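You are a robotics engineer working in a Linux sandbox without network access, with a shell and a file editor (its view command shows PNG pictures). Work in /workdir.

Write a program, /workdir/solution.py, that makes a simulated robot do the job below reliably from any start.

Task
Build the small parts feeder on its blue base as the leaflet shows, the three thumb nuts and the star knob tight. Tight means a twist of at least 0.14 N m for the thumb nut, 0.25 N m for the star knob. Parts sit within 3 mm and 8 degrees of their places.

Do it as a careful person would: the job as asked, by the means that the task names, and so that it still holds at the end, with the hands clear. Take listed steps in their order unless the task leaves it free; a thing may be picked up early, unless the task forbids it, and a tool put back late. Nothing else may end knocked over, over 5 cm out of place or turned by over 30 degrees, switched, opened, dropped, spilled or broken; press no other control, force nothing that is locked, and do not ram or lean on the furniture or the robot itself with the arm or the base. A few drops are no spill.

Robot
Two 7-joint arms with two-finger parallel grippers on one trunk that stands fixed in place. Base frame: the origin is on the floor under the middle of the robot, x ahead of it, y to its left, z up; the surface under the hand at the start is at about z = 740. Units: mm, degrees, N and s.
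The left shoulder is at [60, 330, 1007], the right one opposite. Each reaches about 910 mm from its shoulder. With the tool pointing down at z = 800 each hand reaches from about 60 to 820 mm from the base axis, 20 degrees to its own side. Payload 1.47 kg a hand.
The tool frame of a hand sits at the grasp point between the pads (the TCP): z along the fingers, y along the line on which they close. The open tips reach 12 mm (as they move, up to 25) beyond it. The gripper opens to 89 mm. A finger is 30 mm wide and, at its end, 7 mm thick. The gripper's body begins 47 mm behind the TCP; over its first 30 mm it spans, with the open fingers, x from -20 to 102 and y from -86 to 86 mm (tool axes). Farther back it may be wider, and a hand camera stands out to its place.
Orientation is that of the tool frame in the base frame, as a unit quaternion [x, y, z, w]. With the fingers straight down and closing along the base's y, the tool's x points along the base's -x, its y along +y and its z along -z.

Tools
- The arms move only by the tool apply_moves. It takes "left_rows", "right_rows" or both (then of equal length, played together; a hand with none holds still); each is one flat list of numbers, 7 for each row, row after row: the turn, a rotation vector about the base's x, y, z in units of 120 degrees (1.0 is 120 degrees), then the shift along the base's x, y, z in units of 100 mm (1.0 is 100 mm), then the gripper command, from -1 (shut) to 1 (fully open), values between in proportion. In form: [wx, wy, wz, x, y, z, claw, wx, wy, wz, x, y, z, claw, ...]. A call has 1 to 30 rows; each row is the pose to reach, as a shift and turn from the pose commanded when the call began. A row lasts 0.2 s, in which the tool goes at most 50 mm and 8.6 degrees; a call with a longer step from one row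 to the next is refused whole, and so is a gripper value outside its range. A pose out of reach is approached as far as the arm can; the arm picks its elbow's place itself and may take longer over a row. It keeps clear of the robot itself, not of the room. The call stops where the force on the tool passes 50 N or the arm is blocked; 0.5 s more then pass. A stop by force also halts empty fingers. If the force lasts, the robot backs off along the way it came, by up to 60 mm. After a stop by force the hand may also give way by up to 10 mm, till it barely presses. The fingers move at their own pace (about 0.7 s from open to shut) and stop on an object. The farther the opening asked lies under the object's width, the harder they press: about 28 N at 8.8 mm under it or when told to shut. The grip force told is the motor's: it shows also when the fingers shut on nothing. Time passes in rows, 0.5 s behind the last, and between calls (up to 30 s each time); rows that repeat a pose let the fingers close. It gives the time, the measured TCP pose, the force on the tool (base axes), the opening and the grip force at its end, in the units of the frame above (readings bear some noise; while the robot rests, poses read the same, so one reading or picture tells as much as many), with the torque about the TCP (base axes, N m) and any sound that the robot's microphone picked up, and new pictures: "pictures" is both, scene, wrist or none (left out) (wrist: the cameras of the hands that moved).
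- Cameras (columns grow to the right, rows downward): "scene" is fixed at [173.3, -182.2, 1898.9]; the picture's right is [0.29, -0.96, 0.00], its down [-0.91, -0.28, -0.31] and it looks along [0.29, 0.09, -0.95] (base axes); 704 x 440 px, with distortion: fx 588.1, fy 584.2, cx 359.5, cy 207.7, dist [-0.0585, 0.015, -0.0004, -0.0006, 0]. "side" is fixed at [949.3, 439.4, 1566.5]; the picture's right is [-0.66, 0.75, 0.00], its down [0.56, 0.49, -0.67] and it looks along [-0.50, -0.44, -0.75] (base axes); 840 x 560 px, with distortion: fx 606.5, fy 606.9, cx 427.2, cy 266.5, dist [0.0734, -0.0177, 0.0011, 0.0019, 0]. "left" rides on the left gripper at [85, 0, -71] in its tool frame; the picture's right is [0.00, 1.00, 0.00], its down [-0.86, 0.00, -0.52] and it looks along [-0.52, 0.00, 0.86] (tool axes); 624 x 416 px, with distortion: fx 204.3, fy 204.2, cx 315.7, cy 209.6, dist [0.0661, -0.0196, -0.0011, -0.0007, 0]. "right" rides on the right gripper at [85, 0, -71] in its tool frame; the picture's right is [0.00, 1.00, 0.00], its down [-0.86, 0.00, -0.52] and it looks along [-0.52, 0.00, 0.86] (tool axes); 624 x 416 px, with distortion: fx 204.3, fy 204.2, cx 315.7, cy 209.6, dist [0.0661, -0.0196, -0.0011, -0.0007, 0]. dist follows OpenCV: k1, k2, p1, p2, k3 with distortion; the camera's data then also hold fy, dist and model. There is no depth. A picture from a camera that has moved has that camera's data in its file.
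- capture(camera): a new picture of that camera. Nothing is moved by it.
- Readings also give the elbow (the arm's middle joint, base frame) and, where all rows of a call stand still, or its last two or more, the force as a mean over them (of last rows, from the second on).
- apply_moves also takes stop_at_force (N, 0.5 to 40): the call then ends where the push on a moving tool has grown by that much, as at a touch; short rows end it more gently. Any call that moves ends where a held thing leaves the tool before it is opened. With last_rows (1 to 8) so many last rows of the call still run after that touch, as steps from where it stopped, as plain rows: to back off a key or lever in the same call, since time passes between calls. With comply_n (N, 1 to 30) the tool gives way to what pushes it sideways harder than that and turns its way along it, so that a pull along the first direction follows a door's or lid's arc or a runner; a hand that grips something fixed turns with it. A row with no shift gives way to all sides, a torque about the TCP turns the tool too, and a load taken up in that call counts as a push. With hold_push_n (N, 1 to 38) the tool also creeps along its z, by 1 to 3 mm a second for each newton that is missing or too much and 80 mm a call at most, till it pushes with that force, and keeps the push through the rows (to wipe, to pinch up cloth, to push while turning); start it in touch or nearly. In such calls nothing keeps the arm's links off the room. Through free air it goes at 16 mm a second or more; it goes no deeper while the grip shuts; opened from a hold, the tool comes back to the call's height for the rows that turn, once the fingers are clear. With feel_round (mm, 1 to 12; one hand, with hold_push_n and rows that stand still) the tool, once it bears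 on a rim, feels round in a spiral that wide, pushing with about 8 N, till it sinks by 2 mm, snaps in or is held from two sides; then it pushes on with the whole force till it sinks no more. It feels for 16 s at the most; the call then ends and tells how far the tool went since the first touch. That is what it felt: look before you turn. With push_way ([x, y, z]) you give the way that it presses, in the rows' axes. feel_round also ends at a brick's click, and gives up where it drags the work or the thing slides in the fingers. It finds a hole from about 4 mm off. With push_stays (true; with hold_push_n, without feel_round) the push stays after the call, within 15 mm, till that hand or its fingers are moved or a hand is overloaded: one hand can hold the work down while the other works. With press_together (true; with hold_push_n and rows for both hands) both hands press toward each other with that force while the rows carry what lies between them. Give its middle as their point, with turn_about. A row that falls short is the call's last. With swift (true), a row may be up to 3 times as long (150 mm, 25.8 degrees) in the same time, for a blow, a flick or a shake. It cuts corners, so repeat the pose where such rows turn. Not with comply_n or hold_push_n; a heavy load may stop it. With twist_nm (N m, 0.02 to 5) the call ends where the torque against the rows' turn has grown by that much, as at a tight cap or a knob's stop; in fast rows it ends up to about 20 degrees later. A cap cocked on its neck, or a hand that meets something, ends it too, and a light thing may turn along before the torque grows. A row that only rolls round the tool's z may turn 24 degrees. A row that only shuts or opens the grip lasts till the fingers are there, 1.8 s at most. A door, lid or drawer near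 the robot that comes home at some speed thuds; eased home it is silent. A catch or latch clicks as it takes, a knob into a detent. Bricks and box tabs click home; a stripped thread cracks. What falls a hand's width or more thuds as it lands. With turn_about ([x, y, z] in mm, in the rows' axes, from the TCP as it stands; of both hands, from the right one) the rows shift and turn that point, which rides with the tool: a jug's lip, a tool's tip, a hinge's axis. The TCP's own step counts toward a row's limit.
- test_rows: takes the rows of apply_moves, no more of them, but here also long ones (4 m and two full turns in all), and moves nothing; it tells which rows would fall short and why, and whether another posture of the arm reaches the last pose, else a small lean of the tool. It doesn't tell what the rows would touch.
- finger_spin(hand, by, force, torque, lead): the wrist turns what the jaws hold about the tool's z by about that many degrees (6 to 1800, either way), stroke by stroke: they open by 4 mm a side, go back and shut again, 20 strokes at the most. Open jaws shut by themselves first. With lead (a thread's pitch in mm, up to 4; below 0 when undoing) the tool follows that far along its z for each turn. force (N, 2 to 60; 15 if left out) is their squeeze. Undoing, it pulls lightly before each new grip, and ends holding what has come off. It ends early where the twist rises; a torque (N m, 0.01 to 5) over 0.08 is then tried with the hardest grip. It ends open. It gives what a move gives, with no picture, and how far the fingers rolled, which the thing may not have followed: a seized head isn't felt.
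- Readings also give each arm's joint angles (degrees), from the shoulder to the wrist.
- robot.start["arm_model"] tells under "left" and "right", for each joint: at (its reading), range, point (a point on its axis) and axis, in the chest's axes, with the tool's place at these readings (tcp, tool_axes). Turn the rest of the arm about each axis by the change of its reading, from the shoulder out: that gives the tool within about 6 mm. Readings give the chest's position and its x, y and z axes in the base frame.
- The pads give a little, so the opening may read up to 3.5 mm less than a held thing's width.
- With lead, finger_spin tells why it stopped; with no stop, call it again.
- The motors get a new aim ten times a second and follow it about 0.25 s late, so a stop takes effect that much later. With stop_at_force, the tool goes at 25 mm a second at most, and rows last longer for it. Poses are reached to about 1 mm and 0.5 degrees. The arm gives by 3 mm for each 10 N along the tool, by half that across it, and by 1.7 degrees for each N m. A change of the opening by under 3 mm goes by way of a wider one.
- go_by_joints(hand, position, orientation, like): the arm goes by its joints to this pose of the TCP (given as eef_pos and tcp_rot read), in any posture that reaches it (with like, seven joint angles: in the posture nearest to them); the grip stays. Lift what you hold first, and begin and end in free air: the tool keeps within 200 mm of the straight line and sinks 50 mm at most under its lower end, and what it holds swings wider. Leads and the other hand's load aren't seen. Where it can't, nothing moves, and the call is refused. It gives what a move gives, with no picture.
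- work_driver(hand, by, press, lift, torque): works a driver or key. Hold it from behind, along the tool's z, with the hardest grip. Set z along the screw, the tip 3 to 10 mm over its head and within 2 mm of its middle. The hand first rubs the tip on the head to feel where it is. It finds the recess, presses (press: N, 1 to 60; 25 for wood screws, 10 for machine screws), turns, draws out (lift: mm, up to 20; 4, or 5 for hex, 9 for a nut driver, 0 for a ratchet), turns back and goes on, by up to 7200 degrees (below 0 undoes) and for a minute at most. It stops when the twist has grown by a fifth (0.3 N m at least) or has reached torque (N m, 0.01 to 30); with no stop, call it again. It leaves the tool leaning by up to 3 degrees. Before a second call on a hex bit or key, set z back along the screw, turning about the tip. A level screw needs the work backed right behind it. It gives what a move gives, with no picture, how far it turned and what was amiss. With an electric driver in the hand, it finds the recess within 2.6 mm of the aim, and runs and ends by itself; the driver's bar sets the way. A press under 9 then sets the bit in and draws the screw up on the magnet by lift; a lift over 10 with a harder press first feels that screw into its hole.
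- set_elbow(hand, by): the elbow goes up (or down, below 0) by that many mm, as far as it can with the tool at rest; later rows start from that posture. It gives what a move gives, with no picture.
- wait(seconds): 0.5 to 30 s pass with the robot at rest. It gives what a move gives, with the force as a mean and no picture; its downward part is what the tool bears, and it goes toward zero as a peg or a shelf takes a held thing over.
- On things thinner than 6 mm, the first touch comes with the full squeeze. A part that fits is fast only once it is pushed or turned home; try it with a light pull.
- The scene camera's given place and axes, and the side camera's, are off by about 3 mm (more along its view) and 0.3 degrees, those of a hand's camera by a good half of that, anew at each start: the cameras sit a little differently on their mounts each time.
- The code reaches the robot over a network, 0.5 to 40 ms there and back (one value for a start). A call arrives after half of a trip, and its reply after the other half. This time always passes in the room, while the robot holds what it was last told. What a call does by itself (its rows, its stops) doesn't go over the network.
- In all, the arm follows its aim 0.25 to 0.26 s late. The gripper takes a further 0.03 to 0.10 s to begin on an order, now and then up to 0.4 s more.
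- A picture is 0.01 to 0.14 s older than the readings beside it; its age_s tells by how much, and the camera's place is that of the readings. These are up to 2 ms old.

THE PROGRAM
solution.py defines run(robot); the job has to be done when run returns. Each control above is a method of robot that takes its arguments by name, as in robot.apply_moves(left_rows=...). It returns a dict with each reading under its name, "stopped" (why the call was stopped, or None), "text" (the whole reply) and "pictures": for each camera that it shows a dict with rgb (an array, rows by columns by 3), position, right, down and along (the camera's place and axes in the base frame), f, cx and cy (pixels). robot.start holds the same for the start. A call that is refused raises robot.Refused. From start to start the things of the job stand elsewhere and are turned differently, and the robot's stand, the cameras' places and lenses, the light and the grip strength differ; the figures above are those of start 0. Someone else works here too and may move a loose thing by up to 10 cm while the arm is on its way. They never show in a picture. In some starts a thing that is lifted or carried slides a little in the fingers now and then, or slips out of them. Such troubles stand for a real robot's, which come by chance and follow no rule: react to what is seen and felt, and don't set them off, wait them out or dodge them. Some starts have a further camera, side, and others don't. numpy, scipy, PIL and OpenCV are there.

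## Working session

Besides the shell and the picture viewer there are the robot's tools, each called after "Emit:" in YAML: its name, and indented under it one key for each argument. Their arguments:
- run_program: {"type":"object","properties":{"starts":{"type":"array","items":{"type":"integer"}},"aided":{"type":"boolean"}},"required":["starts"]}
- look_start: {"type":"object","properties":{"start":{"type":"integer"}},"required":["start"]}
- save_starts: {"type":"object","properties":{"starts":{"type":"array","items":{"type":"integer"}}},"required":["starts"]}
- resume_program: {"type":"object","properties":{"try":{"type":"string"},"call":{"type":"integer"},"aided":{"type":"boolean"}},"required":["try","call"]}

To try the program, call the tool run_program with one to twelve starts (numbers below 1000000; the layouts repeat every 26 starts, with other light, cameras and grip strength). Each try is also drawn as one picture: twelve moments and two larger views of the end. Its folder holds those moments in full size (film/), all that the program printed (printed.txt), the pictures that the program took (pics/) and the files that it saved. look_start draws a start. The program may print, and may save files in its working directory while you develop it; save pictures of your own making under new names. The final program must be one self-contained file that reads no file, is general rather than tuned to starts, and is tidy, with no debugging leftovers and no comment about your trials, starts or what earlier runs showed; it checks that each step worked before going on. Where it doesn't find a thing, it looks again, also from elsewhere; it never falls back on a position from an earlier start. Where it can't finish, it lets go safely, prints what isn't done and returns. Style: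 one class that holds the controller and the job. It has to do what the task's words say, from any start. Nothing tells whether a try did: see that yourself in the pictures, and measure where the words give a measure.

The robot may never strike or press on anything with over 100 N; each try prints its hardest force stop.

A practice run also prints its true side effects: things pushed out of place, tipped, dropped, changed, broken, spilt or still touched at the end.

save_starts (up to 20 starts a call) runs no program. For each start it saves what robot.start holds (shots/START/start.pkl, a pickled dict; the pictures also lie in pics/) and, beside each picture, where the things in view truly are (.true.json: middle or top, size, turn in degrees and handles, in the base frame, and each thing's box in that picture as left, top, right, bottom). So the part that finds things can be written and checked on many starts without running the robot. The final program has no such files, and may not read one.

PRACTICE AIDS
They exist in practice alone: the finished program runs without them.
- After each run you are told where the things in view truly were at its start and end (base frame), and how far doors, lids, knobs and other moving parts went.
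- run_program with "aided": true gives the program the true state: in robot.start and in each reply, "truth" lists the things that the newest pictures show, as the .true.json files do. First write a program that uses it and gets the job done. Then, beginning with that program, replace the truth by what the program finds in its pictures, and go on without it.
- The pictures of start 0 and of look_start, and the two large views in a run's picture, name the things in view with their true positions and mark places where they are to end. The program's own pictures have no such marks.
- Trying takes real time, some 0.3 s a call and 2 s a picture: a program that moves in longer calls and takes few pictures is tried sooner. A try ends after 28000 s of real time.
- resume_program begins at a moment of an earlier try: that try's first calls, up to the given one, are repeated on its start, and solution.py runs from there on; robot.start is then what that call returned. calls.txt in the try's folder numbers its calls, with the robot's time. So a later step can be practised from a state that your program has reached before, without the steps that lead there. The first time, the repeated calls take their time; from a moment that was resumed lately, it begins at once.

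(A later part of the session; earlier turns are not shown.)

```bash
cd /workdir; cat src/n_look.py src/o_plan.py
```

```text
    # ------------------------------------------------------------ looking

    def picture(self, camera):
        """A raw view, with the solids of the robot that may cover parts of it."""
        view = bare_view(camera, self.robot.capture(camera=camera)["pictures"][camera])
        if camera in HANDS:
            view.given = shifted(view.given, self.tool(camera)[:3, 3] - (view.given @ inverse(HAND_CAMERA))[:3, 3])
        view.pose, view.covers = view.given @ self.mounts[camera], []
        for hand in HANDS:
            view.covers += moved(gripper(round(self.opening(hand)))[:10 if hand == camera else None], self.tool(hand))
            bends = skeleton(hand, self.joints(hand))[0]
            view.covers += [ring(0, 85, (-50, norm(b - a) + 50), "white", frame(swing((0, 0, 1), b - a), a))
                            for a, b in zip(bends, bends[1:]) if hand != camera]
        return view

    def snap(self):
        """A view from the working hand, once it rests."""
        self.stay()
        return develop(self.picture(self.hand), self.tints[self.hand])

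    def sweep(self, places):
        """Raw views from places given for the left hand; the right one takes their mirror images."""
        views = []
        for hand in (self.hand, OTHER[self.hand]):
            self.use(hand)
            for x, y, tilt in places:
                for z in range(945, 1100, 50):
                    place = facing_out(x, -SIDE[hand] * y, z, tilt)
                    joints = posture(hand, place)
                    if joints is not None and self.room(joints, self.load_balls(), self.cloud()) > 25 and self.travel(place):
                        self.stay()
                        views.append(self.picture(hand))
                        break
        self.park()
        return views + [self.picture(camera) for camera in self.mounts if camera not in HANDS]

    def overview(self, aside=0):
        """New views of the whole table."""
        near, far = self.area[0, 0] + 130 + aside, min(self.area[0, 0] + 330 + aside, 690)
        views = self.sweep([(near, 400 - aside, 0), (far, 400 - aside, 22), (far, 130 - aside, 22), (near, 130 - aside, 0)])
        return [develop(view, self.tints[view.camera]) for view in views]

    def look_at(self, thing, count):
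        """Close views of a thing from directions well apart."""
        point, points = apply(thing.pose, thing.model.centre), apply(thing.pose, surface_points(thing.model, 24))
        self.claw[self.hand] = OPEN
        balls, cloud, blockers, views = self.load_balls(), self.cloud(), self.solids(thing), []
        places, costs = map(np.array, zip(*vantages(self.hand, point, max(105 + thing.model.radius, FLOOR + 105 - point[2]))))
        eyes = (places @ HAND_CAMERA)[:, :3, 3]
        for _ in range(count):
            here, options = self.aim[self.hand], []
            guesses = costs + norm(places[:, :3, 3] - here[:3, 3]) / 300 + angle_between(places[:, :3, 0], here[:3, 0]) / 70
            for view in views:
                guesses += np.maximum(55 - angle_between(eyes - point, view.pose[:3, 3] - point), 0) / 8
            for index in np.argsort(guesses):
                joints = posture(self.hand, places[index])
                if joints is not None and self.room(joints, balls, cloud) > 18:
                    covered = hidden(blockers + moved(gripper(OPEN)[:10], places[index]), points, eyes[index]).mean()
                    options.append((guesses[index] + 5 * covered + strain(joints) / 3 + np.abs(joints - self.joints()).max() / 120, index))
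                if len(options) == 30:
                    break
            if any(self.travel(places[index], 1 + rank // 2) for rank, (_, index) in enumerate(sorted(options)[:4])):
                views.append(self.snap())
        return views

    def spot(self, name, views, area, count=1, heights=(0,)):
        """New things of one kind that the views may show, the likeliest first."""
        model, others, things = SHAPES[name], self.solids(), []
        spots = likely_spots(model, views, area, others, count + 2, heights)
        for place, quality in sorted((find_at(model, spot, views, others) for spot in spots), key=lambda found: -found[1]):
            if all(norm(apply(place, model.centre) - apply(thing.pose, model.centre)) > 0.6 * model.radius for thing in things):
                things.append(new_thing(name, grounded(model, place), quality))
        return things

    def calibrate(self, views):
        """Correct the mounts of the hands' cameras, and the place of the base, by views of it from all round."""
        close = []
        for hand in (self.hand, OTHER[self.hand]):
            self.use(hand)
            target = apply(self.base.pose, (0, 0, 34))
            outward = pose(yaw=bearing(target - SHOULDER[hand]))
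            for yaw, tilt, reach in ((-130, 0, 230), (-45, -15, 200), (45, -15, 230), (130, 0, 200)):
                for extra, farther in itertools.product((0, -15, -30), (0, 40)):
                    turned = outward @ pose(pitch=extra) @ pose(yaw=180 + yaw) @ pose(pitch=tilt) @ DOWN
                    place = shifted(turned, target - apply(turned @ HAND_CAMERA, (0, 0, reach + farther)))
                    joints = posture(hand, place)
                    if joints is not None and self.room(joints, self.load_balls(), self.cloud()) > 5 and self.travel(place):
                        close.append(self.snap())
                        break
        model = self.base.model
        start = raised(self.base.pose, TABLE - self.base.pose[2, 3])
        self.base.pose = refine(model, start, close, (4, 3, 2, 1.5, 1, 0.7, 0.7), (20, 20, 0.1, 0.2, 0.2, 20), mounts=self.mounts)
        fixed = [view for view in views if view.camera not in HANDS]
        refine(model, self.base.pose, fixed, (12, 8, 5, 3, 2, 1), (0.01,) * 6, mounts=self.mounts)
        for view in views:
            view.pose = view.given @ self.mounts[view.camera]
        return close

    def survey(self):
        """Find the table, the base, the fixtures and all parts."""
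        self.use(OTHER[self.hand])
        views = self.sweep([(340, 400, 0), (400, 130, 15)])
        self.tints = {camera: np.median([table_colour(view) for view in views if view.camera == camera], 0) for camera in self.mounts}
        views = [develop(view, self.tints[view.camera]) for view in views]
        self.area = table_span(views)
        for name in ("feeder base", "leaflet"):
            self.things += self.spot(name, views, self.area)[:1]
        self.base = self.things[0]
        views = self.calibrate(views) + self.overview()
        self.area = table_span(views)
        self.things[1:] = []
        self.things += self.spot("leaflet", views, self.area)[:1]
        doubtful = []
        for name in SEARCH_ORDER:
            count, area, heights = max(1, sum(step.name == name for step in STEPS)), self.area, (0,)
            if name == "clamp washer":
                area, heights = (self.named("holders")[0].pose @ WASHER_POST)[:2, 3] + [(-8, -8), (8, 8)], (16,)
            found = self.spot(name, views, area, count, heights)
            found += [new_thing(name, self.base.pose, 0) for _ in range(count + 1)]
            self.things += found[:count]
            doubtful += [thing for thing in found[:count] if name in PARTS
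                         and thing.quality < max(PARTS[name].sure, found[count].quality + 0.25)]
        for thing in doubtful:
            thing.lost = True

    def named(self, name):
        return [thing for thing in self.things if thing.name == name]

    def match(self, thing, views, *more):
        """How well views agree with a thing's pose, and how much of it they show past the other things and more solids."""
        total, shown = judge(thing.model, thing.pose, views, self.solids(thing) + list(more), 0.8)
        return total / (shown + 0.1), shown

    def gone(self, thing, views, *more):
        quality, shown = self.match(thing, views, *more)
        return shown > 0.6 and quality < 0.1

    def audit(self, views):
        """Mark the loose parts as lost that the views show to be gone from their places."""
        for thing in self.loose():
            thing.lost = thing.lost or self.gone(thing, views)

    def lose(self, thing, place):
        """Note that a thing has fallen from a pose."""
        points = self.cloud(thing).data
        below = points[norm(points[:, :2] - place[:2, 3]) < 10, 2]
        thing.pose, thing.lost = raised(place, below.max(initial=TABLE) - lowest(thing.model, place)), True

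    def inspect(self, thing):
        """Look closely at a thing and correct its pose, or mark it as lost. Gives the views."""
        model, views = thing.model, self.look_at(thing, 2 + (thing.lost or lean(thing.pose) > 9 or thing.name == "thumb nut"))
        place, thing.quality = find_at(model, apply(thing.pose, anchor_of(model)), views, self.solids(thing))
        thing.lost = thing.quality < PARTS[thing.name].sure
        if not thing.lost and thing is self.base:
            self.move_feeder(grounded(model, place) @ inverse(thing.pose))
        elif not thing.lost:
            thing.pose = squared(model, grounded(model, place))
        return views

    def locate(self, thing):
        """Make sure of a loose thing's pose; where it is gone, search near by and then everywhere."""
        last, views = thing.pose, self.inspect(thing)
        self.audit(views)
        for aside in (None, 0, 60, -40):
            if not thing.lost:
                return
            area = np.clip(last[:2, 3] + [(-160, -160), (160, 160)], *self.area) if aside is None else self.area
            views = views if aside is None else self.overview(aside)
            for guess in self.spot(thing.name, views, area, 1, self.levels(area)):
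                if thing.lost and guess.quality > PARTS[thing.name].sure / 3:
                    change = guess.pose @ inverse(thing.pose)
                    for moving in self.feeder() if thing is self.base else [thing]:
                        moving.pose = change @ moving.pose
                    self.use(self.nearest_hand(thing.pose))
                    self.inspect(thing)
        if thing.lost:
            raise RuntimeError(f"the {thing.name} is not to be found")

    def levels(self, area):
        """The heights above the table at which a loose thing may rest in an area."""
        tops = {"feeder base": 34, "drive plate": 6.4, "feeder bowl": 3.7}
        return [0] + [thing.pose[2, 3] + tops[thing.name] - TABLE for thing in self.feeder()
                      if thing.name in tops and norm(np.clip(thing.pose[:2, 3], *area) - thing.pose[:2, 3]) < 80]

    def feeder(self):
        return [self.base] + [thing for thing in self.things if thing.step]

    def track(self, carrier, views, *more):
        """Correct the place of the whole feeder by views of one of its large parts."""
        place = refine(carrier.model, carrier.pose, views, (2.5, 1.5, 1, 0.7), (0.7, 0.7, 0.02, 0.02, 0.02, 0.5),
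                       self.solids(carrier) + list(more))
        self.move_feeder(place @ inverse(carrier.pose))

    def move_feeder(self, change):
        for thing in self.feeder():
            thing.pose = change @ thing.pose

    def nearest_hand(self, place):
        return min(HANDS, key=lambda hand: norm(place[:3, 3] - SHOULDER[hand]) - 60 * (hand == self.hand))

    # ------------------------------------------------------------ planning

    def effort(self, hand, tool, grip, cloud):
        """What it costs a hand to work at a pose, and how wide it may open there; None if it cannot."""
        tips = lowest_tip(tool, grip.width)
        joints = posture(hand, tool) if lowest_corner(tool) > TABLE + 6 and tips > TABLE + 0.45 else None
        ready = tool @ pose(z=-BACK_OFF)
        if joints is None or posture(hand, ready) is None or posture(hand, raised(ready, 70)) is None:
            return None
        arm = arm_balls(skeleton(hand, joints)[0])
        if (np.minimum(cloud.query(arm[:, :3])[0], arm[:, 2] - TABLE) - arm[:, 3]).min() < 5:
            return None
        balls = hand_balls(OPEN)
        if least_gap(np.vstack([np.c_[apply(tool, balls[:, :3]), balls[:, 3]], arm[-5:]]), TRUNK) < 10:
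            return None
        cost = strain(joints) / 2 + 1 / (0.5 + tips - TABLE) + 5 * sum(
            name == hand and norm(difference(tool, place)) < 20 for name, place in self.failures)
        points, options = apply(inverse(tool), cloud.data[norm(cloud.data - apply(tool, (0, 0, -90))) < 200]), []
        back = np.array([0, 0, BACK_OFF])
        passed = np.vstack([points + way for way in (0, back / 2, back, back - 25 * tool[2, :3], back - 60 * tool[2, :3])])
        shut = finger_room(grip.width, points)
        for gap in (7, 4, 2.5) if shut > 0.4 else ():
            room = min(shut, finger_room(grip.width + 2 * gap, passed))
            if room > 0.4:
                options.append((cost + 4 / (0.5 + room) + 4 / gap, grip.width + 2 * gap))
            if room > min(3, shut - 0.1):
                break
        return Record(cost=min(options)[0], opening=min(options)[1], joints=joints, tool=tool) if options else None

    def pickups(self, thing, grip, cloud):
        """The ways to take a thing by a grip, one for each hand that can."""
        tool, own = thing.pose @ grip.pose, apply(inverse(grip.pose), thing.model.cloud)
        for hand in HANDS if workable(tool) else ():
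            take = self.effort(hand, tool, grip, cloud)
            if take and finger_room(take.opening, np.vstack([own, own + (0, 0, BACK_OFF)])) > 0.5:
                cost = grip.cost + take.cost + 6 * abs(tool[2, 1]) + 0.7 * (hand != self.hand)
                yield Record(hand=hand, grip=grip, take=take, cost=cost)

    def plan_fit(self, thing, seat, *but):
        """The best way to take a thing straight to its seat, or None."""
        cloud, known, best = self.cloud(thing, *but), {}, None
        short = 0 if PARTS[thing.name].thread else PARTS[thing.name].short
        for grip in sorted((grip for grip in PARTS[thing.name].grips if grip.fits), key=lambda grip: grip.cost):
            if best and grip.cost > best.grip.cost and grip.cost + 4 > best.cost:
                break
            for move, place in itertools.product(self.pickups(thing, grip, cloud), alike(thing.model, seat)):
                tool = raised(place, short) @ grip.pose
                key = (move.hand, *tool.round(1).ravel())
                if key not in known:
                    known[key] = self.effort(move.hand, tool, grip, cloud)
                best = cheaper(best, move, known[key], place, True)
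        return best

    def free_spots(self, thing, cloud, hand):
        """Bare places on the table for a hand to put a thing, in reach of the hand nearest to the base; and their costs."""
        grid = grid_over(self.area + np.outer((1, -1), (1, 1)) * (35 + thing.model.radius / 2), 10, TABLE).reshape(-1, 3)
        room = cKDTree(cloud.data[:, :2]).query(grid[:, :2])[0] - 0.9 * thing.model.radius
        builder = min(HANDS, key=lambda name: norm(SHOULDER[name] - self.base.pose[:3, 3]))
        own, other = (norm((grid - SHOULDER[name])[:, :2]) for name in (hand, builder))
        costs = 120 / np.maximum(room, 1) + (norm(grid - thing.pose[:3, 3]) + norm(grid - self.base.pose[:3, 3])) / 400
        costs += np.maximum(own - 680, 0) / 30 + np.maximum(other - 620, 0) / 30
        usable = np.flatnonzero((room > 12) & (np.minimum(own, other) > 230) & (own < 830) & (other < 690))
        spots = []
        for index in usable[np.argsort(costs[usable])]:
            if len(spots) < 14 and all(norm(grid[index] - spot) > 60 for spot, _ in spots):
                spots.append((grid[index], costs[index]))
        return spots

    def releases(self, thing, as_it_lies):
        """Grips with poses over the origin in which they can let a thing go, and their costs, the cheapest
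        first. These leave it upright or nearer to that, or else as it lies now."""
        now, flat, found = lean(thing.pose), flattened(thing.pose), []
        for grip in (grip for grip in PARTS[thing.name].grips if workable(thing.pose @ grip.pose)):
            turns = [(pose(pitch=tilt * sign) @ pose(yaw=-grip.yaw), tilt % 90 / 10 + 20 * (tilt > 45))
                     for tilt in PARTS[thing.name].leans for sign in (1, -1) if tilt == 0 < sign or 0 < tilt < now - 40]
            for place, cost in [(flat, 0)] if as_it_lies else turns:
                tool = place @ grip.pose
                if workable(tool):
                    rest = 0.5 - lowest(thing.model, place)
                    height = max(rest, 1.5 - lowest_tip(tool, grip.width), 7 - lowest_corner(tool))
                    cost += (height - rest) / 1.5 + 2 * (2 + tool[2, 2] + (thing.pose @ grip.pose)[2, 2])
                    found += [(cost, grip, raised(place, height))] * int(height < rest + 6)
        return sorted(found, key=lambda release: release[0] + release[1].cost)

    def plan_rest(self, thing, *but):
        """The best way to put a thing on a free spot, or None. If it cannot be raised from
        where it lies, it is moved and turned so that it can."""
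        cloud, best = self.cloud(thing, *but), None
        spots = {hand: self.free_spots(thing, cloud, hand) for hand in HANDS}

        @functools.cache
        def leads_on(x, y, yaw):
            there = new_thing(thing.name, pose(x, y, yaw=yaw) @ flattened(thing.pose), 0)
            there.pose = raised(there.pose, TABLE - lowest(thing.model, there.pose))
            return any(move.cost < 12 for _, grip, _ in self.releases(there, False) for move in self.pickups(there, grip, cloud))

        for as_it_lies in (False, True)[:1 + int(lean(thing.pose) > 9)]:
            for cost, grip, place in [] if best else self.releases(thing, as_it_lies):
                if best and cost + grip.cost + 8 > best.cost:
                    break
                for move in self.pickups(thing, grip, cloud):
                    for (spot, toll), yaw in itertools.product(spots[move.hand], ROUND):
                        promising = best is None or cost + move.cost + toll + 2.5 < best.cost
                        if promising and (not as_it_lies or leads_on(*spot[:2], yaw)):
                            goal = pose(*spot, yaw=yaw) @ place
                            best = cheaper(best, move, self.effort(move.hand, goal @ grip.pose, grip, cloud), goal, False, cost + toll)
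        return best
```

```bash
cd /workdir; cat src/p_work.py dev_tail.py build.py
```

```text
    # ------------------------------------------------------------ handling

    def pick(self, thing, move):
        """Take a thing and lift it clear. True if it is in the hand."""
        self.use(move.hand)
        tool = move.take.tool
        ready = tool @ pose(z=-BACK_OFF)
        if not self.travel(self.hover_over(ready)):
            return False
        quality, shown = self.match(thing, [self.snap()])
        if shown > 0.3 and quality < 0.15:
            return False
        self.claw[self.hand] = move.take.opening
        self.glide(raised(ready, 10))
        arrived = self.glide(ready, 5, stop_at_force=8)
        if arrived:
            self.settle(ready, 1.2)
            if self.shift(tool[:3, 2] * BACK_OFF, 5, stop_at_force=8):
                self.settle(tool, 0.8)
            arrived = norm(self.tool()[:3, 3] - tool[:3, 3]) < 2.5
        if arrived:
            slide = apply(inverse(self.tool()), apply(thing.pose, move.grip.point)) - apply(inverse(move.grip.pose), move.grip.point)
            self.set_claw(0)
        if not (arrived and self.holding(move.grip)):
            self.withdraw(move.take.opening)
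            return False
        self.held, thing.grip, thing.grasp = thing, move.grip, shifted(inverse(move.grip.pose), slide * (1, 0, 1))
        self.shift((0, 0, 12), 4, stop_at_force=25)
        self.rise()
        return True

    def withdraw(self, opening):
        """Open the hand and draw it back into free air."""
        if self.held:
            self.held.pose, self.held = self.tool() @ self.held.grasp, None
        self.set_claw(opening)
        self.shift(-self.tool()[:3, 2] * BACK_OFF, 8)
        self.rise()

    def carry_over(self, goal, height):
        """Bring the held thing to a height above a pose. True if there was a way."""
        tool = raised(goal @ inverse(self.held.grasp), height)
        if not self.travel(self.hover_over(raised(tool, -15))):
            return False
        self.sight()
        tool = raised(goal @ inverse(self.held.grasp), height)
        self.glide(raised(tool, 12))
        self.glide(tool, 5, stop_at_force=4)
        return True

    def sight(self):
        """Correct the held thing's pose in the hand by a new view. Gives the view."""
        thing, view = self.held, self.snap()
        pivot, sag = frame(thing.grip.pose[:3, :3], thing.grip.point), 3 if thing.grip.width < 5 else 0.3
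        place = refine(thing.model, self.tool() @ thing.grasp, [view], (4, 3, 2, 1.5, 1, 0.7),
                       (1.5, 0.3, 0.3, sag, 1, 0.3), view.covers[:8], pivot=pivot)
        thing.grasp = inverse(self.tool()) @ place
        return view

    def set_down(self, goal, opening):
        """Put the held thing on the table or a holder. True if there was a way."""
        if not self.carry_over(goal, 8):
            return False
        self.swing_to(raised(goal @ inverse(self.held.grasp), 8), self.joints())
        self.shift((0, 0, -8.5), 2, stop_at_force=4)
        self.withdraw(opening)
        return True

    def rub(self, radius):
        """Slide the held part about under a light push, out along a spiral and back, so that it drops into its seat."""
        share = np.arange(1, 31) / 30
        size, angle = radius * np.minimum(1.3 * np.sin(np.pi * share), 1), 7 * np.pi * share
        start = self.aim[self.hand] @ self.held.grasp
        path = [start @ pose(r * np.cos(a), r * np.sin(a), yaw=r / 2 * np.sin(1.6 * a)) for r, a in zip(size, angle)]
        self.send([place @ inverse(self.held.grasp) for place in path], hold_push_n=4, push_way=[0, 0, -1])

    def insert(self, goal, carrier):
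        """Bring the held part down into its seat. True if it went in."""
        thing, part = self.held, PARTS[self.held.name]
        seat, clear = inverse(carrier.pose) @ goal, part.entry + 3
        if not self.carry_over(goal, clear + 2):
            return False

        def gap():
            return (self.tool() @ thing.grasp)[2, 3] - goal[2, 3] - part.short

        for radius in (1.3, 1.8, 2.3, 3, 1.8, 4):
            views, load = [self.sight()], moved(thing.model.solids, self.tool() @ thing.grasp)
            self.track(carrier, views, *load)
            if carrier is self.base and len(self.feeder()) < 5 and self.gone(carrier, views, *load):
                carrier.lost = True
                return False
            self.swing_to(raised(carrier.pose @ seat @ inverse(thing.grasp), clear), self.joints())
            self.shift((0, 0, part.short - clear - 1.5), 2, stop_at_force=3)
            for _ in range(3):
                before = gap()
                if before > 1.5:
                    self.rub(radius)
                if gap() > before - 1:
                    break
            if gap() < 1.5:
                break
            self.shift((0, 0, clear + 3 - gap() - part.short), 4)
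        else:
            return False
        if part.push:
            self.stay(4, hold_push_n=part.push, push_way=[0, 0, -1])
            self.shift((0, 0, 0.3 * part.push))
        return True

    def tighten(self, lead, tight):
        """Run the nut or knob between the fingers down its thread. True once it bears the twist."""
        self.held.pose, self.held = self.tool() @ self.held.grasp, None
        for _ in range(7):
            why = self.note(self.robot.finger_spin(hand=self.hand, by=1800, force=15, torque=1.45 * tight, lead=lead))["stopped"] or ""
            self.aim[self.hand] = self.tool()
            slip = re.search(r"about ([0-9.]+) N m", why)
            if "rose to the torque" in why or slip and float(slip[1]) > 1.1 * tight:
                return True
        return False

    def seated(self, thing, step):
        """Whether a thing's pose is that of a step's seat; if so it is noted as built in."""
        seat = self.named(step.carrier)[0].pose @ step.seat
        off = difference(thing.pose, nearest_alike(thing.model, seat, thing.pose))
        if norm(off[:2]) < 2.2 and abs(off[2]) < 2 and norm(off[3:5]) < 1 + 60 / thing.model.radius and abs(off[5]) < 6:
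            thing.pose, thing.step = shifted(seat @ pose(yaw=off[5]), (*off[:2], 0)), step
        return thing.step is not None

    def verify(self, steps, things):
        """Look whether parts sit in the seats of their steps."""
        views = self.look_at(things[0], 2) if len(things) == 1 else self.look_at(self.base, 3)
        self.track(self.named(steps[0].carrier)[0], views)
        for step, thing in zip(steps, things):
            leeway = (3, 3, 3, 3, 3, 5 if thing.model.period else 0.01)
            thing.pose, thing.step = refine(thing.model, thing.pose, views, (4, 3, 2, 1.5, 1, 0.7), leeway, self.solids(thing)), None
            thing.quality = self.match(thing, views)[0]
            if thing.quality < 0.5 * PARTS[thing.name].sure or not self.seated(thing, step):
                self.locate(thing)
                self.seated(thing, step)

    # ------------------------------------------------------------ the job

    def loose(self):
        return [thing for thing in self.things[1:] if thing.name in PARTS and thing.step is None]

    def on_feeder(self, thing):
        return norm(apply(inverse(self.base.pose), apply(thing.pose, thing.model.cloud))[:, :2]).min() < 84

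    def choose(self, step):
        """The thing to handle next for a step, the part itself or what is in its way; its seat, if it
        is to go there; and the move for it. None if nothing can be gripped."""
        seat = self.named(step.carrier)[0].pose @ step.seat
        parts = sorted((thing for thing in self.loose() if thing.name == step.name),
                       key=lambda thing: (not self.on_feeder(thing), lean(thing.pose) > 9, norm(thing.pose[:3, 3] - seat[:3, 3])))
        intruders = [thing for thing in self.loose() if self.on_feeder(thing) and thing is not parts[0]]
        options = [(thing, None) for thing in intruders] + [(thing, seat) for thing in parts]
        for thing, goal in options:
            if move := self.plan(thing, goal):
                return thing, goal, move
        for thing, goal in options:
            for other in sorted(self.loose(), key=lambda other: norm(other.pose[:3, 3] - thing.pose[:3, 3]))[1:4]:
                if move := self.plan(thing, goal, other) and self.plan(other, None):
                    return other, None, move
        for thing, _ in options:
            thing.lost = True
        return None

    def plan(self, thing, goal, *but):
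        """A move that takes a thing to its seat if there is one; else to a better place on the table, or None."""
        return goal is not None and self.plan_fit(thing, goal, *but) or self.plan_rest(thing, *but)

    def lost(self):
        return [thing for thing in [self.base] + self.loose() if thing.lost]

    def advance(self, step):
        """Make one move toward a step of the leaflet."""
        while self.lost():
            self.use(self.nearest_hand(self.lost()[0].pose))
            self.locate(self.lost()[0])
        if step.name == "drive plate":
            springs = self.named("spring pack")
            self.verify([spring.step for spring in springs], springs)
        if step is not self.open_steps()[0] or not (choice := self.choose(step)):
            return
        thing, goal, move = choice
        self.use(move.hand)
        self.locate(thing)
        if self.lost() or not (move := self.plan(thing, goal)):
            return
        origin, thread = thing.pose, PARTS[thing.name].thread
        if not self.pick(thing, move):
            self.failures.append((move.hand, move.take.tool))
        elif move.fits and self.insert(move.goal, self.named(step.carrier)[0]):
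            tight = not thread or self.tighten(**thread)
            self.withdraw(move.leave.opening)
            thing.pose = move.goal
            self.verify([step], [thing])
            if thing.step and not tight:
                raise RuntimeError(f"the {thing.name} does not come tight")
        elif move.fits or not self.set_down(move.goal, move.leave.opening):
            self.failures.append((move.hand, move.leave.tool))
            self.rise()
            if not self.set_down(origin, move.take.opening):
                raise RuntimeError(f"there is no free way for the {thing.name}")

    def open_steps(self):
        return [step for step in STEPS if not any(thing.step is step for thing in self.things)]

    def build(self):
        tries = []
        try:
            self.survey()
            while steps := self.open_steps():
                tries.append(steps[0])
                if sum(step is steps[0] for step in tries) > 12:
                    raise RuntimeError(f"the {steps[0].name} would not go in")
                try:
                    self.advance(steps[0])
                except InterruptedError:
                    self.withdraw(self.opening() + 14)
        except (RuntimeError, self.robot.Refused) as trouble:
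            print(f"Stopped: {trouble}. Not done: {', '.join(step.name for step in self.open_steps())}.")
            self.let_go()
        self.travel(PARK[self.hand])

    def let_go(self):
        """Lower what is in the hand until something bears it, and leave it there."""
        thing, self.held = self.held, None
        if thing:
            self.shift((0, 0, TABLE - lowest(thing.model, self.tool() @ thing.grasp)), 4, stop_at_force=4)
            self.withdraw(self.opening() + 14)


def run(robot):
    FeederBuilder(robot).build()
# ---- development recorder
import pickle, time, traceback, copy, os
LIMIT = 2300
np.set_printoptions(suppress=True, precision=2, linewidth=200)
LOG = []; TRACE = []; CUR = {}
def say(*a):
    b = CUR.get('b'); t = b.reading['t'] if b else 0
    TRACE.append(f"{t:7.1f} #{len(LOG)} " + ' '.join(str(x) for x in a)); flush()
def flush():
    open('trace.txt', 'w').write('\n'.join(TRACE) + '\n')
def brief(T): return f"[{T[0,3]:.1f} {T[1,3]:.1f} {T[2,3]:.1f} y{bearing(T[:,0]):.1f} t{lean(T):.1f}]"
def state(b):
    return dict(things=[{k: (next((i for i, x in enumerate(STEPS) if x is v), None) if k == 'step' else v) for k, v in vars(t).items() if k != 'model'} for t in b.things], mounts=dict(b.mounts), tints=dict(b.tints), hand=b.hand,
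                held=next((i for i, t in enumerate(b.things) if t is b.held), None), area=b.area, failures=list(b.failures), aim=dict(b.aim), claw=dict(b.claw),
                reading={k: v for k, v in b.reading.items() if k not in ('pictures', 'arm_model', 'truth')})
class Rec:
    def __init__(s, r): s.r = r; s.start = r.start; s.Refused = r.Refused; s.truth = {}
    def __getattr__(s, n):
        def f(**k):
            if CUR['b'].reading['t'] > LIMIT or os.path.exists('/workdir/STOP'): raise KeyError('dev limit')
            try: r = getattr(s.r, n)(**k)
            except s.Refused as e:
                say('REFUSED', n, e); raise
            e = dict(n=n, k=k, r={a: v for a, v in r.items() if a != 'pictures'})
            if n == 'capture':
                p = dict(r['pictures'][k['camera']]); p['png'] = cv2.imencode('.png', p.pop('rgb'))[1]; e['pic'] = p; e['state'] = state(CUR['b'])
                s.last = r.get('truth') or []
            LOG.append(n)
            with open('log.pkl', 'ab') as fh: pickle.dump(e, fh)
            opts = ' '.join(f'{a}={v}' for a, v in k.items() if a in ('stop_at_force', 'hold_push_n', 'comply_n', 'twist_nm'))
            if n != 'capture':
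                b = CUR['b']; h = b.hand; s.now = r.get('truth') or []
                sound = [l for l in r['text'].split('\n') if 'sound' in l or 'heard' in l or 'rolled' in l or 'stops so far' in l]
                if r.get('stopped') or n == 'finger_spin' or 'hold_push_n' in k or 'thud' in r['text'] or 'click' in r['text'] or 'crack' in r['text']:
                    why = re.sub(r'; the commanded.*|in row|the force on the tool|\(.*? hand\)| as was asked', '', str(r.get('stopped') or ''))
                    say('  ', n[:6], opts, r[h + '_eef_pos'], 'F', r[h + '_wrist_force'], 'o', r[h + '_opening'], why, ' '.join(sound), inhand(b, r))
            return r
        return f
def inhand(b, r):
    t = b.held; L = [x for x in r.get('truth') or [] if t and x['name'].endswith(t.name)]
    if not L: return ''
    h = b.hand; P = frame(Rotation.from_quat(r[h + '_tcp_rot']).as_matrix(), r[h + '_eef_pos']) @ t.grasp
    c = apply(P, t.model.centre); x = min(L, key=lambda x: norm(c - x['centre']))
    return f"held d{(c - x['centre']).round(1)} t{lean(P):.0f}/{x['tilt']}"
def vs_truth(t):
    L = [x for x in getattr(CUR['b'].robot, 'last', []) if x['name'].endswith(t.name)]
    if not L: return ''
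    c = apply(t.pose, t.model.centre); x = min(L, key=lambda x: norm(c - x['centre']))
    return f"truth d{(c - x['centre']).round(1)} y{x['yaw']} t{x['tilt']}"
def hook(name, after):
    f = getattr(FeederBuilder, name, None)
    if f is None: return
    def g(self, *a, **k):
        c = time.process_time(); CUR['grasp'] = self.held and self.held.grasp; r = f(self, *a, **k)
        try: m = after(self, r, *a)
        except Exception as e: m = 'HOOK ' + repr(e)
        if m is not None: say(name, m, f'({time.process_time() - c:.1f}s)')
        return r
    setattr(FeederBuilder, name, g)
def mv(m): return 'None' if not m else f"{m.hand} c{m.cost:.1f} w{m.grip.width} take{brief(m.take.tool)} o{m.take.opening:.0f} leave{brief(m.leave.tool)} o{m.leave.opening:.0f} goal{brief(m.goal)}"
hook('spot', lambda b, r, n, *a: n + ' ' + '; '.join(f'q{t.quality:.2f}{brief(t.pose)}' for t in r))
hook('calibrate', lambda b, r, *a: f"{len(r)} views base{brief(b.base.pose)} " + ' '.join(f'{c}{difference(m, np.eye(4)).round(2)}' for c, m in b.mounts.items()))
hook('inspect', lambda b, r, t, *a: f'{t.name} {b.hand} {len(r)}v q{t.quality:.2f}{"LOST" * int(t.lost)}{brief(t.pose)} {vs_truth(t)}')
hook('audit', lambda b, r, *a: ' '.join(t.name for t in b.things if t.lost) or None)
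hook('plan', lambda b, r, t, *a: f'{t.name} {"FIT" if r and r.fits else "REST"} {mv(r)}')
hook('pick', lambda b, r, t, *a: f"{t.name} {r} o{b.opening():.1f} g{b.reading[b.hand + '_grip_force']} F{b.reading[b.hand + '_wrist_force']} {inhand(b, b.reading)}")
hook('sight', lambda b, r, *a: f"{difference(b.held.grasp @ pose(*b.held.grip.point), CUR['grasp'] @ pose(*b.held.grip.point)).round(1)} o{b.opening():.1f} {inhand(b, b.reading)}")
hook('travel', lambda b, r, g, *a: None if r else 'FAILED ' + brief(g))
hook('insert', lambda b, r, g, c: f"{r} at{difference(b.tool() @ b.held.grasp, g).round(1)} {inhand(b, b.reading)}")
hook('lose', lambda b, r, t, *a: t.name + brief(t.pose))
hook('set_down', lambda b, r, *a: str(r))
hook('gone', lambda b, r, t, *a: t.name if r else None)
hook('seated', lambda b, r, t, st: f"{t.name} {r} q{t.quality:.2f} off{CUR['off'].round(1)} {vs_truth(t)}" + ' ====' * r)
_seated = FeederBuilder.seated
def seated(b, t, st):
    CUR['off'] = difference(t.pose, nearest_alike(t.model, b.named(st.carrier)[0].pose @ st.seat, t.pose)); return _seated(b, t, st)
FeederBuilder.seated = seated
def run(robot):
    b = CUR['b'] = FeederBuilder(Rec(robot))
    try: b.build()
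    except Exception: say(traceback.format_exc()); print(traceback.format_exc()[-300:])
    say('END'); flush(); import resource; print('t', b.reading['t'], 'cpu', round(time.process_time()), 'MB', resource.getrusage(0).ru_maxrss // 1024)
import sys,glob
src=''.join(open(f).read() for f in sorted(glob.glob('/workdir/src/*.py')))
if len(sys.argv)>1 and sys.argv[1]=='final': open('/workdir/solution.py','w').write(src)
else:
    open('/workdir/lib.py','w').write(src)
    open('/workdir/solution.py','w').write(src+'\n\n'+open('/workdir/dev_tail.py').read()+(open(sys.argv[1]).read() if len(sys.argv)>1 else ''))
print(src.count('\n'),'lines')
```

```bash
cd /workdir; cat src/b_arm.py lg.py tv.py; python3 tv.py 011_start7 | cut -c1-200 | tail -70
```

```text
# ---------------------------------------------------------------- the arms

TABLE = 740
FLOOR = TABLE + 92
HANDS = ("left", "right")
SIDE = {"left": -1, "right": 1}
OTHER = {"left": "right", "right": "left"}
SHOULDER = {hand: np.array([60, -330 * side, 1007]) for hand, side in SIDE.items()}
TRUNK = np.array([(0, y, 1007, 110) for y in (-130, 0, 130)] + [(0, 0, z, 80) for z in range(700, 1400, 70)]
                 + [(*SHOULDER[hand][:2], z, 60) for hand in HANDS for z in range(760, 1000, 40)])
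LIMITS = np.array([(-175, 175), (-116, 118), (-175, 175), (-3, 181), (-175, 175), (-95, 178), (-175, 175)])
UPPER_ARM, FOREARM, WRIST = np.array([(52.5, 0, 293), (-77.5, 0, 342.5), (-76, 0, 246.8)])
DOWN = pose(pitch=180)
HAND_CAMERA = pose(85.1, 0, -70.5, pitch=-31.14) @ pose(yaw=90)
OPEN = 89
PAD = 16
BACK_OFF = 18
PARK = {hand: pose(250, -520 * side, 1050, yaw=180 - 45 * side) @ DOWN for hand, side in SIDE.items()}


def tip_depth(opening):
    """How far the fingertips reach beyond the TCP."""
    return np.sqrt(55 ** 2 - (opening / 2 - 8.7) ** 2) - 29.7


@functools.lru_cache
def gripper(opening):
    """The boxes of the hand in its tool frame: pairs for the fingers, then the body, the wrist and the camera."""
    tip, half = tip_depth(opening), opening / 2
    parts = [(PAD, (half, half + 7), (tip - 42, tip)), (8, (half, half + 12), (tip - 42, tip - 16)),
             (14, (half, half + 33), (tip - 68, tip - 42)), (22, (0, 58 + 0.31 * opening), (-90, -47))]
    return ([box(x, side * np.array(y), z, "black") for x, y, z in parts for side in (-1, 1)]
            + [box(28, 55, (-110, -75), "white"), box(38, 53, (-160, -110), "white"),
               box(44, 44, (-290, -160), "white"), box((68, 104), 22, (-105, -57), "black"),
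               box((30, 88), 15, (-138, -92), "black")])


HAND_CORNERS = np.vstack([line for s in gripper(45)[4:] for line in outline(s)])


def finger_room(opening, points):
    """The least distance of the hand from points in its tool frame, up to 10 mm."""
    x, y, z = np.abs(points[:, 0]), np.abs(points[:, 1]), points[:, 2]
    points = points[(y < opening / 2 + 20) & (x < 26) & (z < 35) | (y < 95) & (x < 114) & (z < -10) & ((x < 32) | (z < -47))]
    centres, halves = (np.array(part)[..., None] for part in zip(*((s.place[:3, 3], s.size) for s in gripper(opening))))
    over = np.abs(points.T - centres) - halves
    return (np.sqrt((np.maximum(over, 0) ** 2).sum(1)) + np.minimum(over.max(1), 0)).min(initial=10)


def lowest_corner(tool):
    """The height of the hand's lowest point behind the fingers."""
    return (HAND_CORNERS @ tool[2, :3]).min() + tool[2, 3]


def lowest_tip(tool, width):
    """The height of the fingers' lowest point as they close on a width."""
    return tool[2, 3] + tool[2, 2] * tip_depth(width) - PAD * abs(tool[2, 0]) - (width / 2 + 12) * abs(tool[2, 1])


def skeleton(hand, joints):
    """The bends of the arm from the shoulder to the flange, and the pose of the tool."""
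    q = np.asarray(joints) * ([SIDE[hand], 1] * 4)[:7]
    upper = turn(2, q[0]) @ turn(1, q[1]) @ turn(2, q[2])
    fore = upper @ turn(1, q[3])
    last = fore @ turn(2, q[4]) @ turn(1, q[5])
    links = [SHOULDER[hand], upper @ UPPER_ARM, fore @ FOREARM, last @ (WRIST * (1, 0, 0)), last @ (0, 0, 97)]
    bends = np.cumsum(links, 0)
    return bends, frame(last @ turn(2, q[6] + 180), bends[2] + last @ WRIST)


def postures(hand, tool):
    """Joint angles that give a tool pose: up to four for each angle of the last joint."""
    def angle(y, x):
        return np.degrees(np.arctan2(y, x))

    side = SIDE[hand]
    roll = np.tile(np.arange(-171.0, 172, 3), 2)
    branch = np.repeat([1, -1], len(roll) // 2)
    last = tool[:3, :3] @ turn(2, -180 - side * roll)
    reach = tool[:3, 3] - last @ WRIST - SHOULDER[hand]
    way, axis = unit(reach), last[:, :, 1]
    along = (axis * way).sum(1)
    across = axis - way * along[:, None]
    upper, fore = norm(UPPER_ARM), norm(FOREARM)
    with np.errstate(invalid="ignore", divide="ignore"):
        bend = 22.91 + np.degrees(np.arccos((norm(reach) ** 2 - upper ** 2 - fore ** 2) / (2 * upper * fore)))
        span = UPPER_ARM + turn(1, bend) @ FOREARM
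        slope = angle(span[:, 0], span[:, 2])
        cosine = -along / norm(across) / np.tan(np.radians(bend - slope))
        plane = unit(across) * cosine[:, None] + np.cross(way, unit(across)) * (branch * np.sqrt(1 - cosine ** 2))[:, None]
    a = np.stack([plane, np.cross(way, plane), way], 2) @ turn(1, -slope)
    b = (a @ turn(1, bend)).transpose(0, 2, 1) @ last
    q = np.c_[side * angle(a[:, 1, 2], a[:, 0, 2]), angle(norm(a[:, :2, 2]), a[:, 2, 2]),
              side * angle(a[:, 2, 1], -a[:, 2, 0]), bend, side * angle(-b[:, 0, 1], b[:, 1, 1]),
              angle(-b[:, 2, 0], b[:, 2, 2]), roll]
    q = np.vstack([q, wrap(q * (1, -1, 1, 1, 1, 1, 1) + (180, 0, 180, 0, 0, 0, 0))])
    return q[((q > LIMITS[:, 0] + 3) & (q < LIMITS[:, 1] - 3)).all(1)]


def strain(joints):
    """How awkward postures are: elbow off the top, joints near their stops, a stretched arm or wrist."""
    q = np.asarray(joints).T
    room = np.minimum(joints - LIMITS[:, 0], LIMITS[:, 1] - joints)
    return ((q[2] / 50) ** 2 + (q[4] / 120) ** 2 + (np.maximum(25 - room, 0) ** 2).sum(-1) / 100
            + (np.maximum(25 - np.abs(q[5]), 0) / 12) ** 2 + (np.maximum(55 - q[3], 0) / 12) ** 2
            + (np.maximum(np.abs(q[0]) - 80, 0) / 15) ** 2 + (np.maximum(np.abs(q[4]) - 95, 0) / 15) ** 2)


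def posture(hand, tool):
    """The most comfortable joint angles for a tool pose, or None if it is out of reach."""
    found = postures(hand, tool)
    if len(found) == 0 or strain(found).min() > 8:
        return None
    return found[strain(found).argmin()]


def arm_balls(bends):
    """Rows of centre and radius that cover the links of an arm."""
    return np.array([(*centre, radius) for a, b, radius in zip(bends, bends[1:], (90, 80, 58, 50))
                     for centre in np.linspace(a, b, int(norm(b - a) / 50) + 2)])


def hand_balls(opening):
    """Rows of centre and radius that cover the hand, in its tool frame."""
    tip, half = tip_depth(opening), opening / 2
    pairs = [(-8, half + 4, tip - 9, 13), (8, half + 4, tip - 9, 13), (0, half + 6, tip - 30, 20),
             (0, half + 17, tip - 55, 25), (0, half / 2 + 35, -70, 32), (0, 22, -80, 38), (0, 18, -130, 48)]
    return np.array([(x, side * y, z, r) for x, y, z, r in pairs for side in (-1, 1)]
                    + [(86, 0, -80, 33), (58, 0, -115, 30)])


def least_gap(balls, others):
    return (norm(balls[:, None, :3] - others[:, :3]) - balls[:, 3:] - others[:, 3]).min()


def between(a, b, share):
    """The pose a share of the way from a to b, along a straight line and the shortest turn."""
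    step = difference(b, a) * share
    return frame(twist(step)[:3, :3] @ a[:3, :3], a[:3, 3] + step[:3])
from lib import *
import pickle,sys,os,time
np.set_printoptions(suppress=True,precision=2,linewidth=200)
def brief(T): return f"[{T[0,3]:.1f} {T[1,3]:.1f} {T[2,3]:.1f} y{bearing(T[:,0]):.1f} t{lean(T):.1f}]"
def load(d):
    L=[];f=open(f'/workdir/runs/{d}/log.pkl','rb')
    while True:
        try: L.append(pickle.load(f))
        except EOFError: return L
def rgb(e): return cv2.imdecode(e['pic']['png'],1)
class R:
    Refused=KeyError
def builder(e,mounts=None):
    st=e['state'];r=R();r.start=dict(st['reading'],pictures={c:0 for c in st['mounts']})
    b=FeederBuilder(r)
    for k,v in st.items():
        if k not in('things','held','reading'): setattr(b,k,v)
    if mounts: b.mounts=mounts
    b.things=[Record(**t,model=SHAPES[t['name']]) for t in st['things']]
    for t in b.things:
        if getattr(t,'step',None) is not None: t.step=STEPS[t.step]
    b.base=b.things[0] if b.things else None;b.held=None if st['held'] is None else b.things[st['held']]
    return b
def view(e,mounts=None,tints=None):
    b=builder(e,mounts);cam=e['k']['camera']
    b.robot.capture=lambda camera:dict(pictures={camera:dict(e['pic'],rgb=rgb(e))})
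    v=b.picture(cam);raw=v.rgb
    v=develop(v,(tints or b.tints)[cam]);v.raw=raw;return v
def caps(L,a=0,b=10**9): return [i for i,e in enumerate(L) if e['n']=='capture' and a<=i<b]
def draw(v,items,centre=None,half=70,size=400,blockers=()):
    H,W=v.free.shape
    if centre is None: x0,y0,k=0,0,size/H;out=cv2.resize(v.raw,None,fx=k,fy=k,interpolation=cv2.INTER_CUBIC)
    else:
        c,r,d=project(v,np.array([centre],float));h=half*v.focal/d[0];x0,y0,k=c[0]-h,r[0]-h,size/2/h
        out=cv2.warpAffine(v.raw,np.array([[k,0,-k*(x0-.5)-.5],[0,k,-k*(y0-.5)-.5]]),(size,size),flags=cv2.INTER_CUBIC)
    for (m,P),col in zip(items,[(255,0,0),(0,255,0),(255,0,255),(0,255,255),(255,255,0)]*9):
        E=seen_edges(m,apply(inverse(P),v.pose[:3,3]),blockers,P)
        c,r,_=project(v,apply(P,E[:,:3]))
        for x,y in zip(c,r): cv2.circle(out,(int(((x-x0+.5)*k-.5)*16),int(((y-y0+.5)*k-.5)*16)),14,col,-1,cv2.LINE_AA,4)
    return out
def sheet(ims,name,cols=3,labels=None):
    ims=[i.copy() for i in ims]
    for i,l in zip(ims,labels or []): cv2.putText(i,str(l),(4,16),0,.55,(255,255,0),1,cv2.LINE_AA)
    h=max(i.shape[0] for i in ims);w=max(i.shape[1] for i in ims)
    ims=[np.pad(i,((0,h-i.shape[0]),(0,w-i.shape[1]),(0,0))) for i in ims]
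    while len(ims)%cols: ims.append(ims[0]*0)
    cv2.imwrite(f'/workdir/v/{name}.png',np.vstack([np.hstack(ims[i:i+cols]) for i in range(0,len(ims),cols)])[...,::-1])
# tv.py RUN [from [to]] [-x regex to drop] : compact trace
import sys,re
a=sys.argv[1:];drop=None
if '-x' in a: i=a.index('-x');drop=a[i+1];a=a[:i]
lo,hi=(list(map(float,a[1:]))+[0,1e9][len(a)-1:])[:2]
prev=None
for l in open(f'/workdir/runs/{a[0]}/trace.txt'):
    try: t=float(l.split()[0])
    except Exception: continue
    if not lo<=t<=hi or drop and re.search(drop,l): continue
    l=l.rstrip()
    for x,y in ((' stop_at_force=',' s'),('hold_push_n=','push'),(r'stopped +\d+ : +changed by as much','STOP'),(r'\(\d+\.\ds\)',''),('apply_',''),('the twist at the wrist rose to the torque asked for','TORQUE'),('it turns too hard, or the strokes slip, at about','SLIP'),('fingers rolled:','roll'),(r'-0\.(?=[ \]])','0'),(r'\.(?=[ \]])',''),(' +',' '),(r'\[ ','['),(', ',' '),('spring pack','spring'),('thumb nut','nut'),('feeder bowl','bowl'),('centre cone','cone'),('drive ',''),('magnet ',''),(r'^ ?(\d+)\.\d',r'\1')): l=re.sub(x,y,l)
    if ' plan ' in l:
        key=l.split('take')[0].split(' ',2)[2][:22]
        if key==prev: continue
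        prev=key
    print(l[:200])
1455 #691 sight [-0.2 0.3 0.1 -0.9 0.2 0.2] o4.4 held d[1.1 -0.1 7.9] t1/1 
1456 #693 s3 [584.3 -11.4 916.5] F [-0.3 0.2 -2.0] o 4.4 STOP held d[1.1 -0.5 7.6] t0/2
1457 #694 push4 [584.0 -11.7 916.9] F [1.9 0.5 -2.1] o 4.4 held d[2 0.3 7.4] t0/2
1465 #697 sight [0.2 0.2 0.2 -1.1 0.5 0 ] o4.4 held d[2.1 0.6 5.6] t1/2 
1466 #699 s3 [584.3 -11.2 916.5] F [2.9 1.6 -3.9] o 4.9 STOP held d[2.2 -0.2 6.4] t0/2
1467 #700 push4 [584.6 -11.7 916.0] F [2.1 1.1 0.0] o 4.5 held d[1.6 0.2 5.9] t0/3
1475 #703 sight [0.3 0.3 0.2 -1 0.7 -0.1] o4.7 held d[2.4 0.4 5.2] t2/2 
1476 #705 s3 [584.8 -11.4 916.1] F [3.8 0.7 -2.1] o 4.7 STOP held d[1.7 0.1 5.9] t0/3
1477 #706 push4 [585.0 -11.8 915.8] F [2.8 2.1 -0.1] o 4.7 held d[1.9 -0.3 5.7] t0/3
1485 #709 sight [0 0.1 0.2 -0.9 0.6 -0.2] o5.0 held d[2.5 0.7 5.7] t1/2 
1486 #711 s3 [585.4 -11.4 915.9] F [1.5 0.4 -2.8] o 4.6 STOP held d[2.2 -0.1 5.5] t0/3
1488 #712 push4 [585.6 -11.9 916.0] F [2.7 1.0 -1.5] o 4.6 held d[2.6 -0.1 4.6] t1/4
1495 #713 insert False at[2.5 -1 9.5 -0.1 -0.1 0.3] held d[2.8 -0.1 6.9] t1/2 
1496 #714 lose bowl[505.0 -26.7 910.3 y-89.2 t0.7] 
1508 #726 inspect bowl right 3v q0.26LOST[505.0 -26.7 910.3 y-89.2 t0.7] truth d[-11.4 -1 40.3] y-88.0 t11 
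1508 #726 audit bowl 
1508 #726 spot bowl 
1535 #754 spot bowl q0.46[506.3 -26.4 840.8 y-76.4 t0.0] 
1551 #763 inspect bowl left 3v q0.64[511.9 -30.3 841.4 y-86.6 t0.2] truth d[-4.1 -5 -28.5] y-88.0 t11 
1551 #763 plan bowl FIT left c2.7 w4 take[578.9 13.7 880.1 y-56.6 t179.8] o18 leave[573.9 14.3 905.4 y-59.2 t179.6] o18 goal[505.4 -26.8 866.4 y-89.2 t0.4] 
1557 #769 inspect bowl left 2v q0.68[506.5 -26.0 841.0 y124.7 t0.1] truth d[-4.4 10.3 -29 ] y-88.0 t11 
1557 #769 plan bowl FIT left c3.5 w4 take[426.9 -32.4 880.0 y-85.3 t179.9] o18 leave[575.0 -65.7 905.8 y60.8 t179.6] o18 goal[505.4 -26.8 866.4 y-89.2 t0.4] 
1565 #777 s8 [425.9 -34.9 891.7] F [-0.5 0.8 3.7] o 20.2 STOP
1567 #779 [424.6 -33.5 905.7] F [-0.2 0.5 -1.3] o 18.0 stopped 3 : the held thing left the tool
1570 #780 pick bowl False o21.4 g9.7 F[6.4 0.4 -5.9] 
1570 #781 go_by_ [427.9 -23.2 984.3] F [-0.5 0.0 -1.0] o 17.2 stopped : the held thing left the tool
1574 #782 travel FAILED [429.6 -21.8 982.7 y-83.0 t180.0] 
1580 #788 inspect bowl left 2v q0.72[497.8 -31.5 841.0 y-96.8 t0.0] truth d[3.9 -2.4 -27 ] y-81.0 t12 
1580 #788 plan bowl FIT left c2.9 w4 take[561.9 -79.4 879.9 y-126.8 t180.0] o18 leave[575.0 -65.7 905.8 y-119.2 t179.6] o18 goal[505.4 -26.8 866.4 y-89.2 t0.4] 
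1589 #796 s8 [562.3 -79.1 894.9] F [-0.1 0.0 4.1] o 20.0 STOP
1591 #798 [560.7 -78.2 900.9] F [1.5 0.4 -0.5] o 17.5 stopped 3 : the held thing left the tool
1593 #799 pick bowl False o16.9 g0.1 F[-0.3 -0.7 0.3] 
1600 #805 inspect bowl left 2v q0.72[501.1 -35.6 841.6 y-82.8 t0.2] truth d[0.3 -1.5 -27.4] y-83.0 t9 
1611 #811 s8 [576.3 -67.7 894.3] F [1.2 -1.0 2.9] o 17.7 STOP
1615 #814 pick bowl False o17.7 g0.0 F[-0.1 0.3 -1.0] 
1621 #820 inspect bowl left 2v q0.62[498.5 -30.2 841.8 y-159.7 t0.1] truth d[-5.2 12.3 -27.2] y-81.0 t9 
1621 #820 plan bowl FIT left c3.0 w4 take[485.1 -109.1 880.7 y170.3 t179.9] o18 leave[575.0 -65.7 905.8 y-119.2 t179.6] o18 goal[505.4 -26.8 866.4 y-89.2 t0.4] 
1633 #829 s8 [485.2 -109.3 890.7] F [0.6 2.1 -0.3] o 18.4 stopped 4 : the held thing left the tool
1637 #832 pick bowl False o17.4 g0.2 F[-1.2 -1.0 0.1] 
1644 #838 inspect bowl left 2v q0.75[501.8 -30.5 841.6 y3.8 t0.1] truth d[10.6 8.4 -26.4] y-80.0 t11 
1652 #845 s8 [512.6 49.9 892.3] F [0.8 -0.7 3.0] o 20.3 STOP
1654 #847 [511.7 51.4 908.8] F [-0.4 3.0 2.0] o 18.0 stopped 3 : the held thing left the tool
1656 #848 pick bowl False o18.0 g0.1 F[0.6 -0.2 -0.5] 
1662 #854 inspect bowl left 2v q0.74[500.5 -28.5 842.7 y-84.0 t0.0] truth d[1.6 -5.4 -27.3] y-79.0 t8 
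1662 #854 plan bowl FIT left c2.4 w4 take[565.2 18.5 881.6 y-54.0 t180.0] o18 leave[573.9 14.3 905.4 y-59.2 t179.6] o18 goal[505.4 -26.8 866.4 y-89.2 t0.4] 
1669 #860 s8 [563.5 16.9 903.8] F [-2.4 0.6 -1.2] o 18.9 stopped 3 : the held thing left the tool
1672 #863 [566.2 18.7 946.5] F [-0.1 -0.1 0.5] o 17.7 stopped 2 : the held thing left the tool
1673 #863 pick bowl False o17.7 g0.0 F[-0.1 -0.1 0.5] 
1679 #869 inspect bowl left 2v q0.68[499.8 -19.1 842.2 y142.8 t0.0] truth d[-1.2 18.1 -25.8] y-86.0 t0 
1679 #869 plan bowl FIT left c3.1 w4 take[426.0 -50.1 881.1 y-67.2 t180.0] o18 leave[575.0 -65.7 905.8 y60.8 t179.6] o18 goal[505.4 -26.8 866.4 y-89.2 t0.4] 
1686 #877 s8 [426.3 -51.9 895.1] F [1.9 -1.0 1.2] o 20.1 STOP
1688 #879 [425.9 -51.4 907.7] F [-2.0 -0.9 -0.4] o 18.8 stopped 3 : the held thing left the tool
1691 #880 pick bowl False o17.8 g0.0 F[0.5 0.1 -0.4] 
1698 #886 inspect bowl left 2v q0.64[494.7 -27.1 840.9 y139.3 t0.1] truth d[6.2 9.2 -27.1] y-90.0 t11 
1707 #895 s8 [482.2 -107.1 891.7] F [0.9 0.7 0.4] o 20.0 STOP
1712 #898 pick bowl False o20.8 g7.9 F[1.1 5.4 -5.7] 
1712 #899 go_by_ [460.3 -77.9 997.3] F [0.1 0.3 1.2] o 17.3 stopped : the held thing left the tool
1716 #900 travel FAILED [453.8 -65.6 1004.5 y6.1 t180.0] 
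1721 #906 inspect bowl left 2v q0.78[501.7 -24.9 841.3 y-108.5 t0.1] truth d[0.1 -8.8 -28.7] y-98.0 t11 
1721 #906 plan bowl FIT left c2.9 w4 take[554.6 -84.9 880.2 y41.5 t179.9] o18 leave[575.0 -65.7 905.8 y60.8 t179.6] o18 goal[505.4 -26.8 866.4 y-89.2 t0.4] 
1730 #915 s8 [555.4 -87.8 893.1] F [-0.2 0.9 3.1] o 20.5 STOP
1732 #917 [552.2 -86.7 901.9] F [-1.3 0.1 -0.1] o 17.5 stopped 3 : the held thing left the tool
1734 #918 pick bowl False o17.5 g0.0 F[1.4 -0.4 0.6] 
1734 #918 plan bowl FIT left c3.4 w4 take[571.9 -63.2 880.2 y-118.5 t179.9] o12 leave[584.1 -39.5 905.7 y-99.2 t179.6] o18 goal[505.4 -26.8 866.4 y-89.2 t0.4] 
1741 #924 inspect bowl left 2v q0.65[499.1 -41.8 841.6 y-97.9 t0.1] truth d[3.2 -9.6 -27.4] y-94.0 t11 
1741 #924 plan bowl FIT left c2.7 w4 take[575.3 -66.4 880.5 y-107.9 t179.9] o18 leave[584.1 -39.5 905.7 y-99.2 t179.6] o18 goal[505.4 -26.8 866.4 y-89.2 t0.4] 
1753 #931 s8 [576.4 -66.0 894.7] F [0.4 0.5 5.5] o 20.7 STOP
1755 #933 [574.5 -66.6 907.4] F [2.6 -0.6 1.8] o 18.4 stopped 3 : the held thing left the tool
1757 #934 pick bowl False o18.0 g0.0 F[0.5 -0.5 0.2] 
1762 #936 END
```

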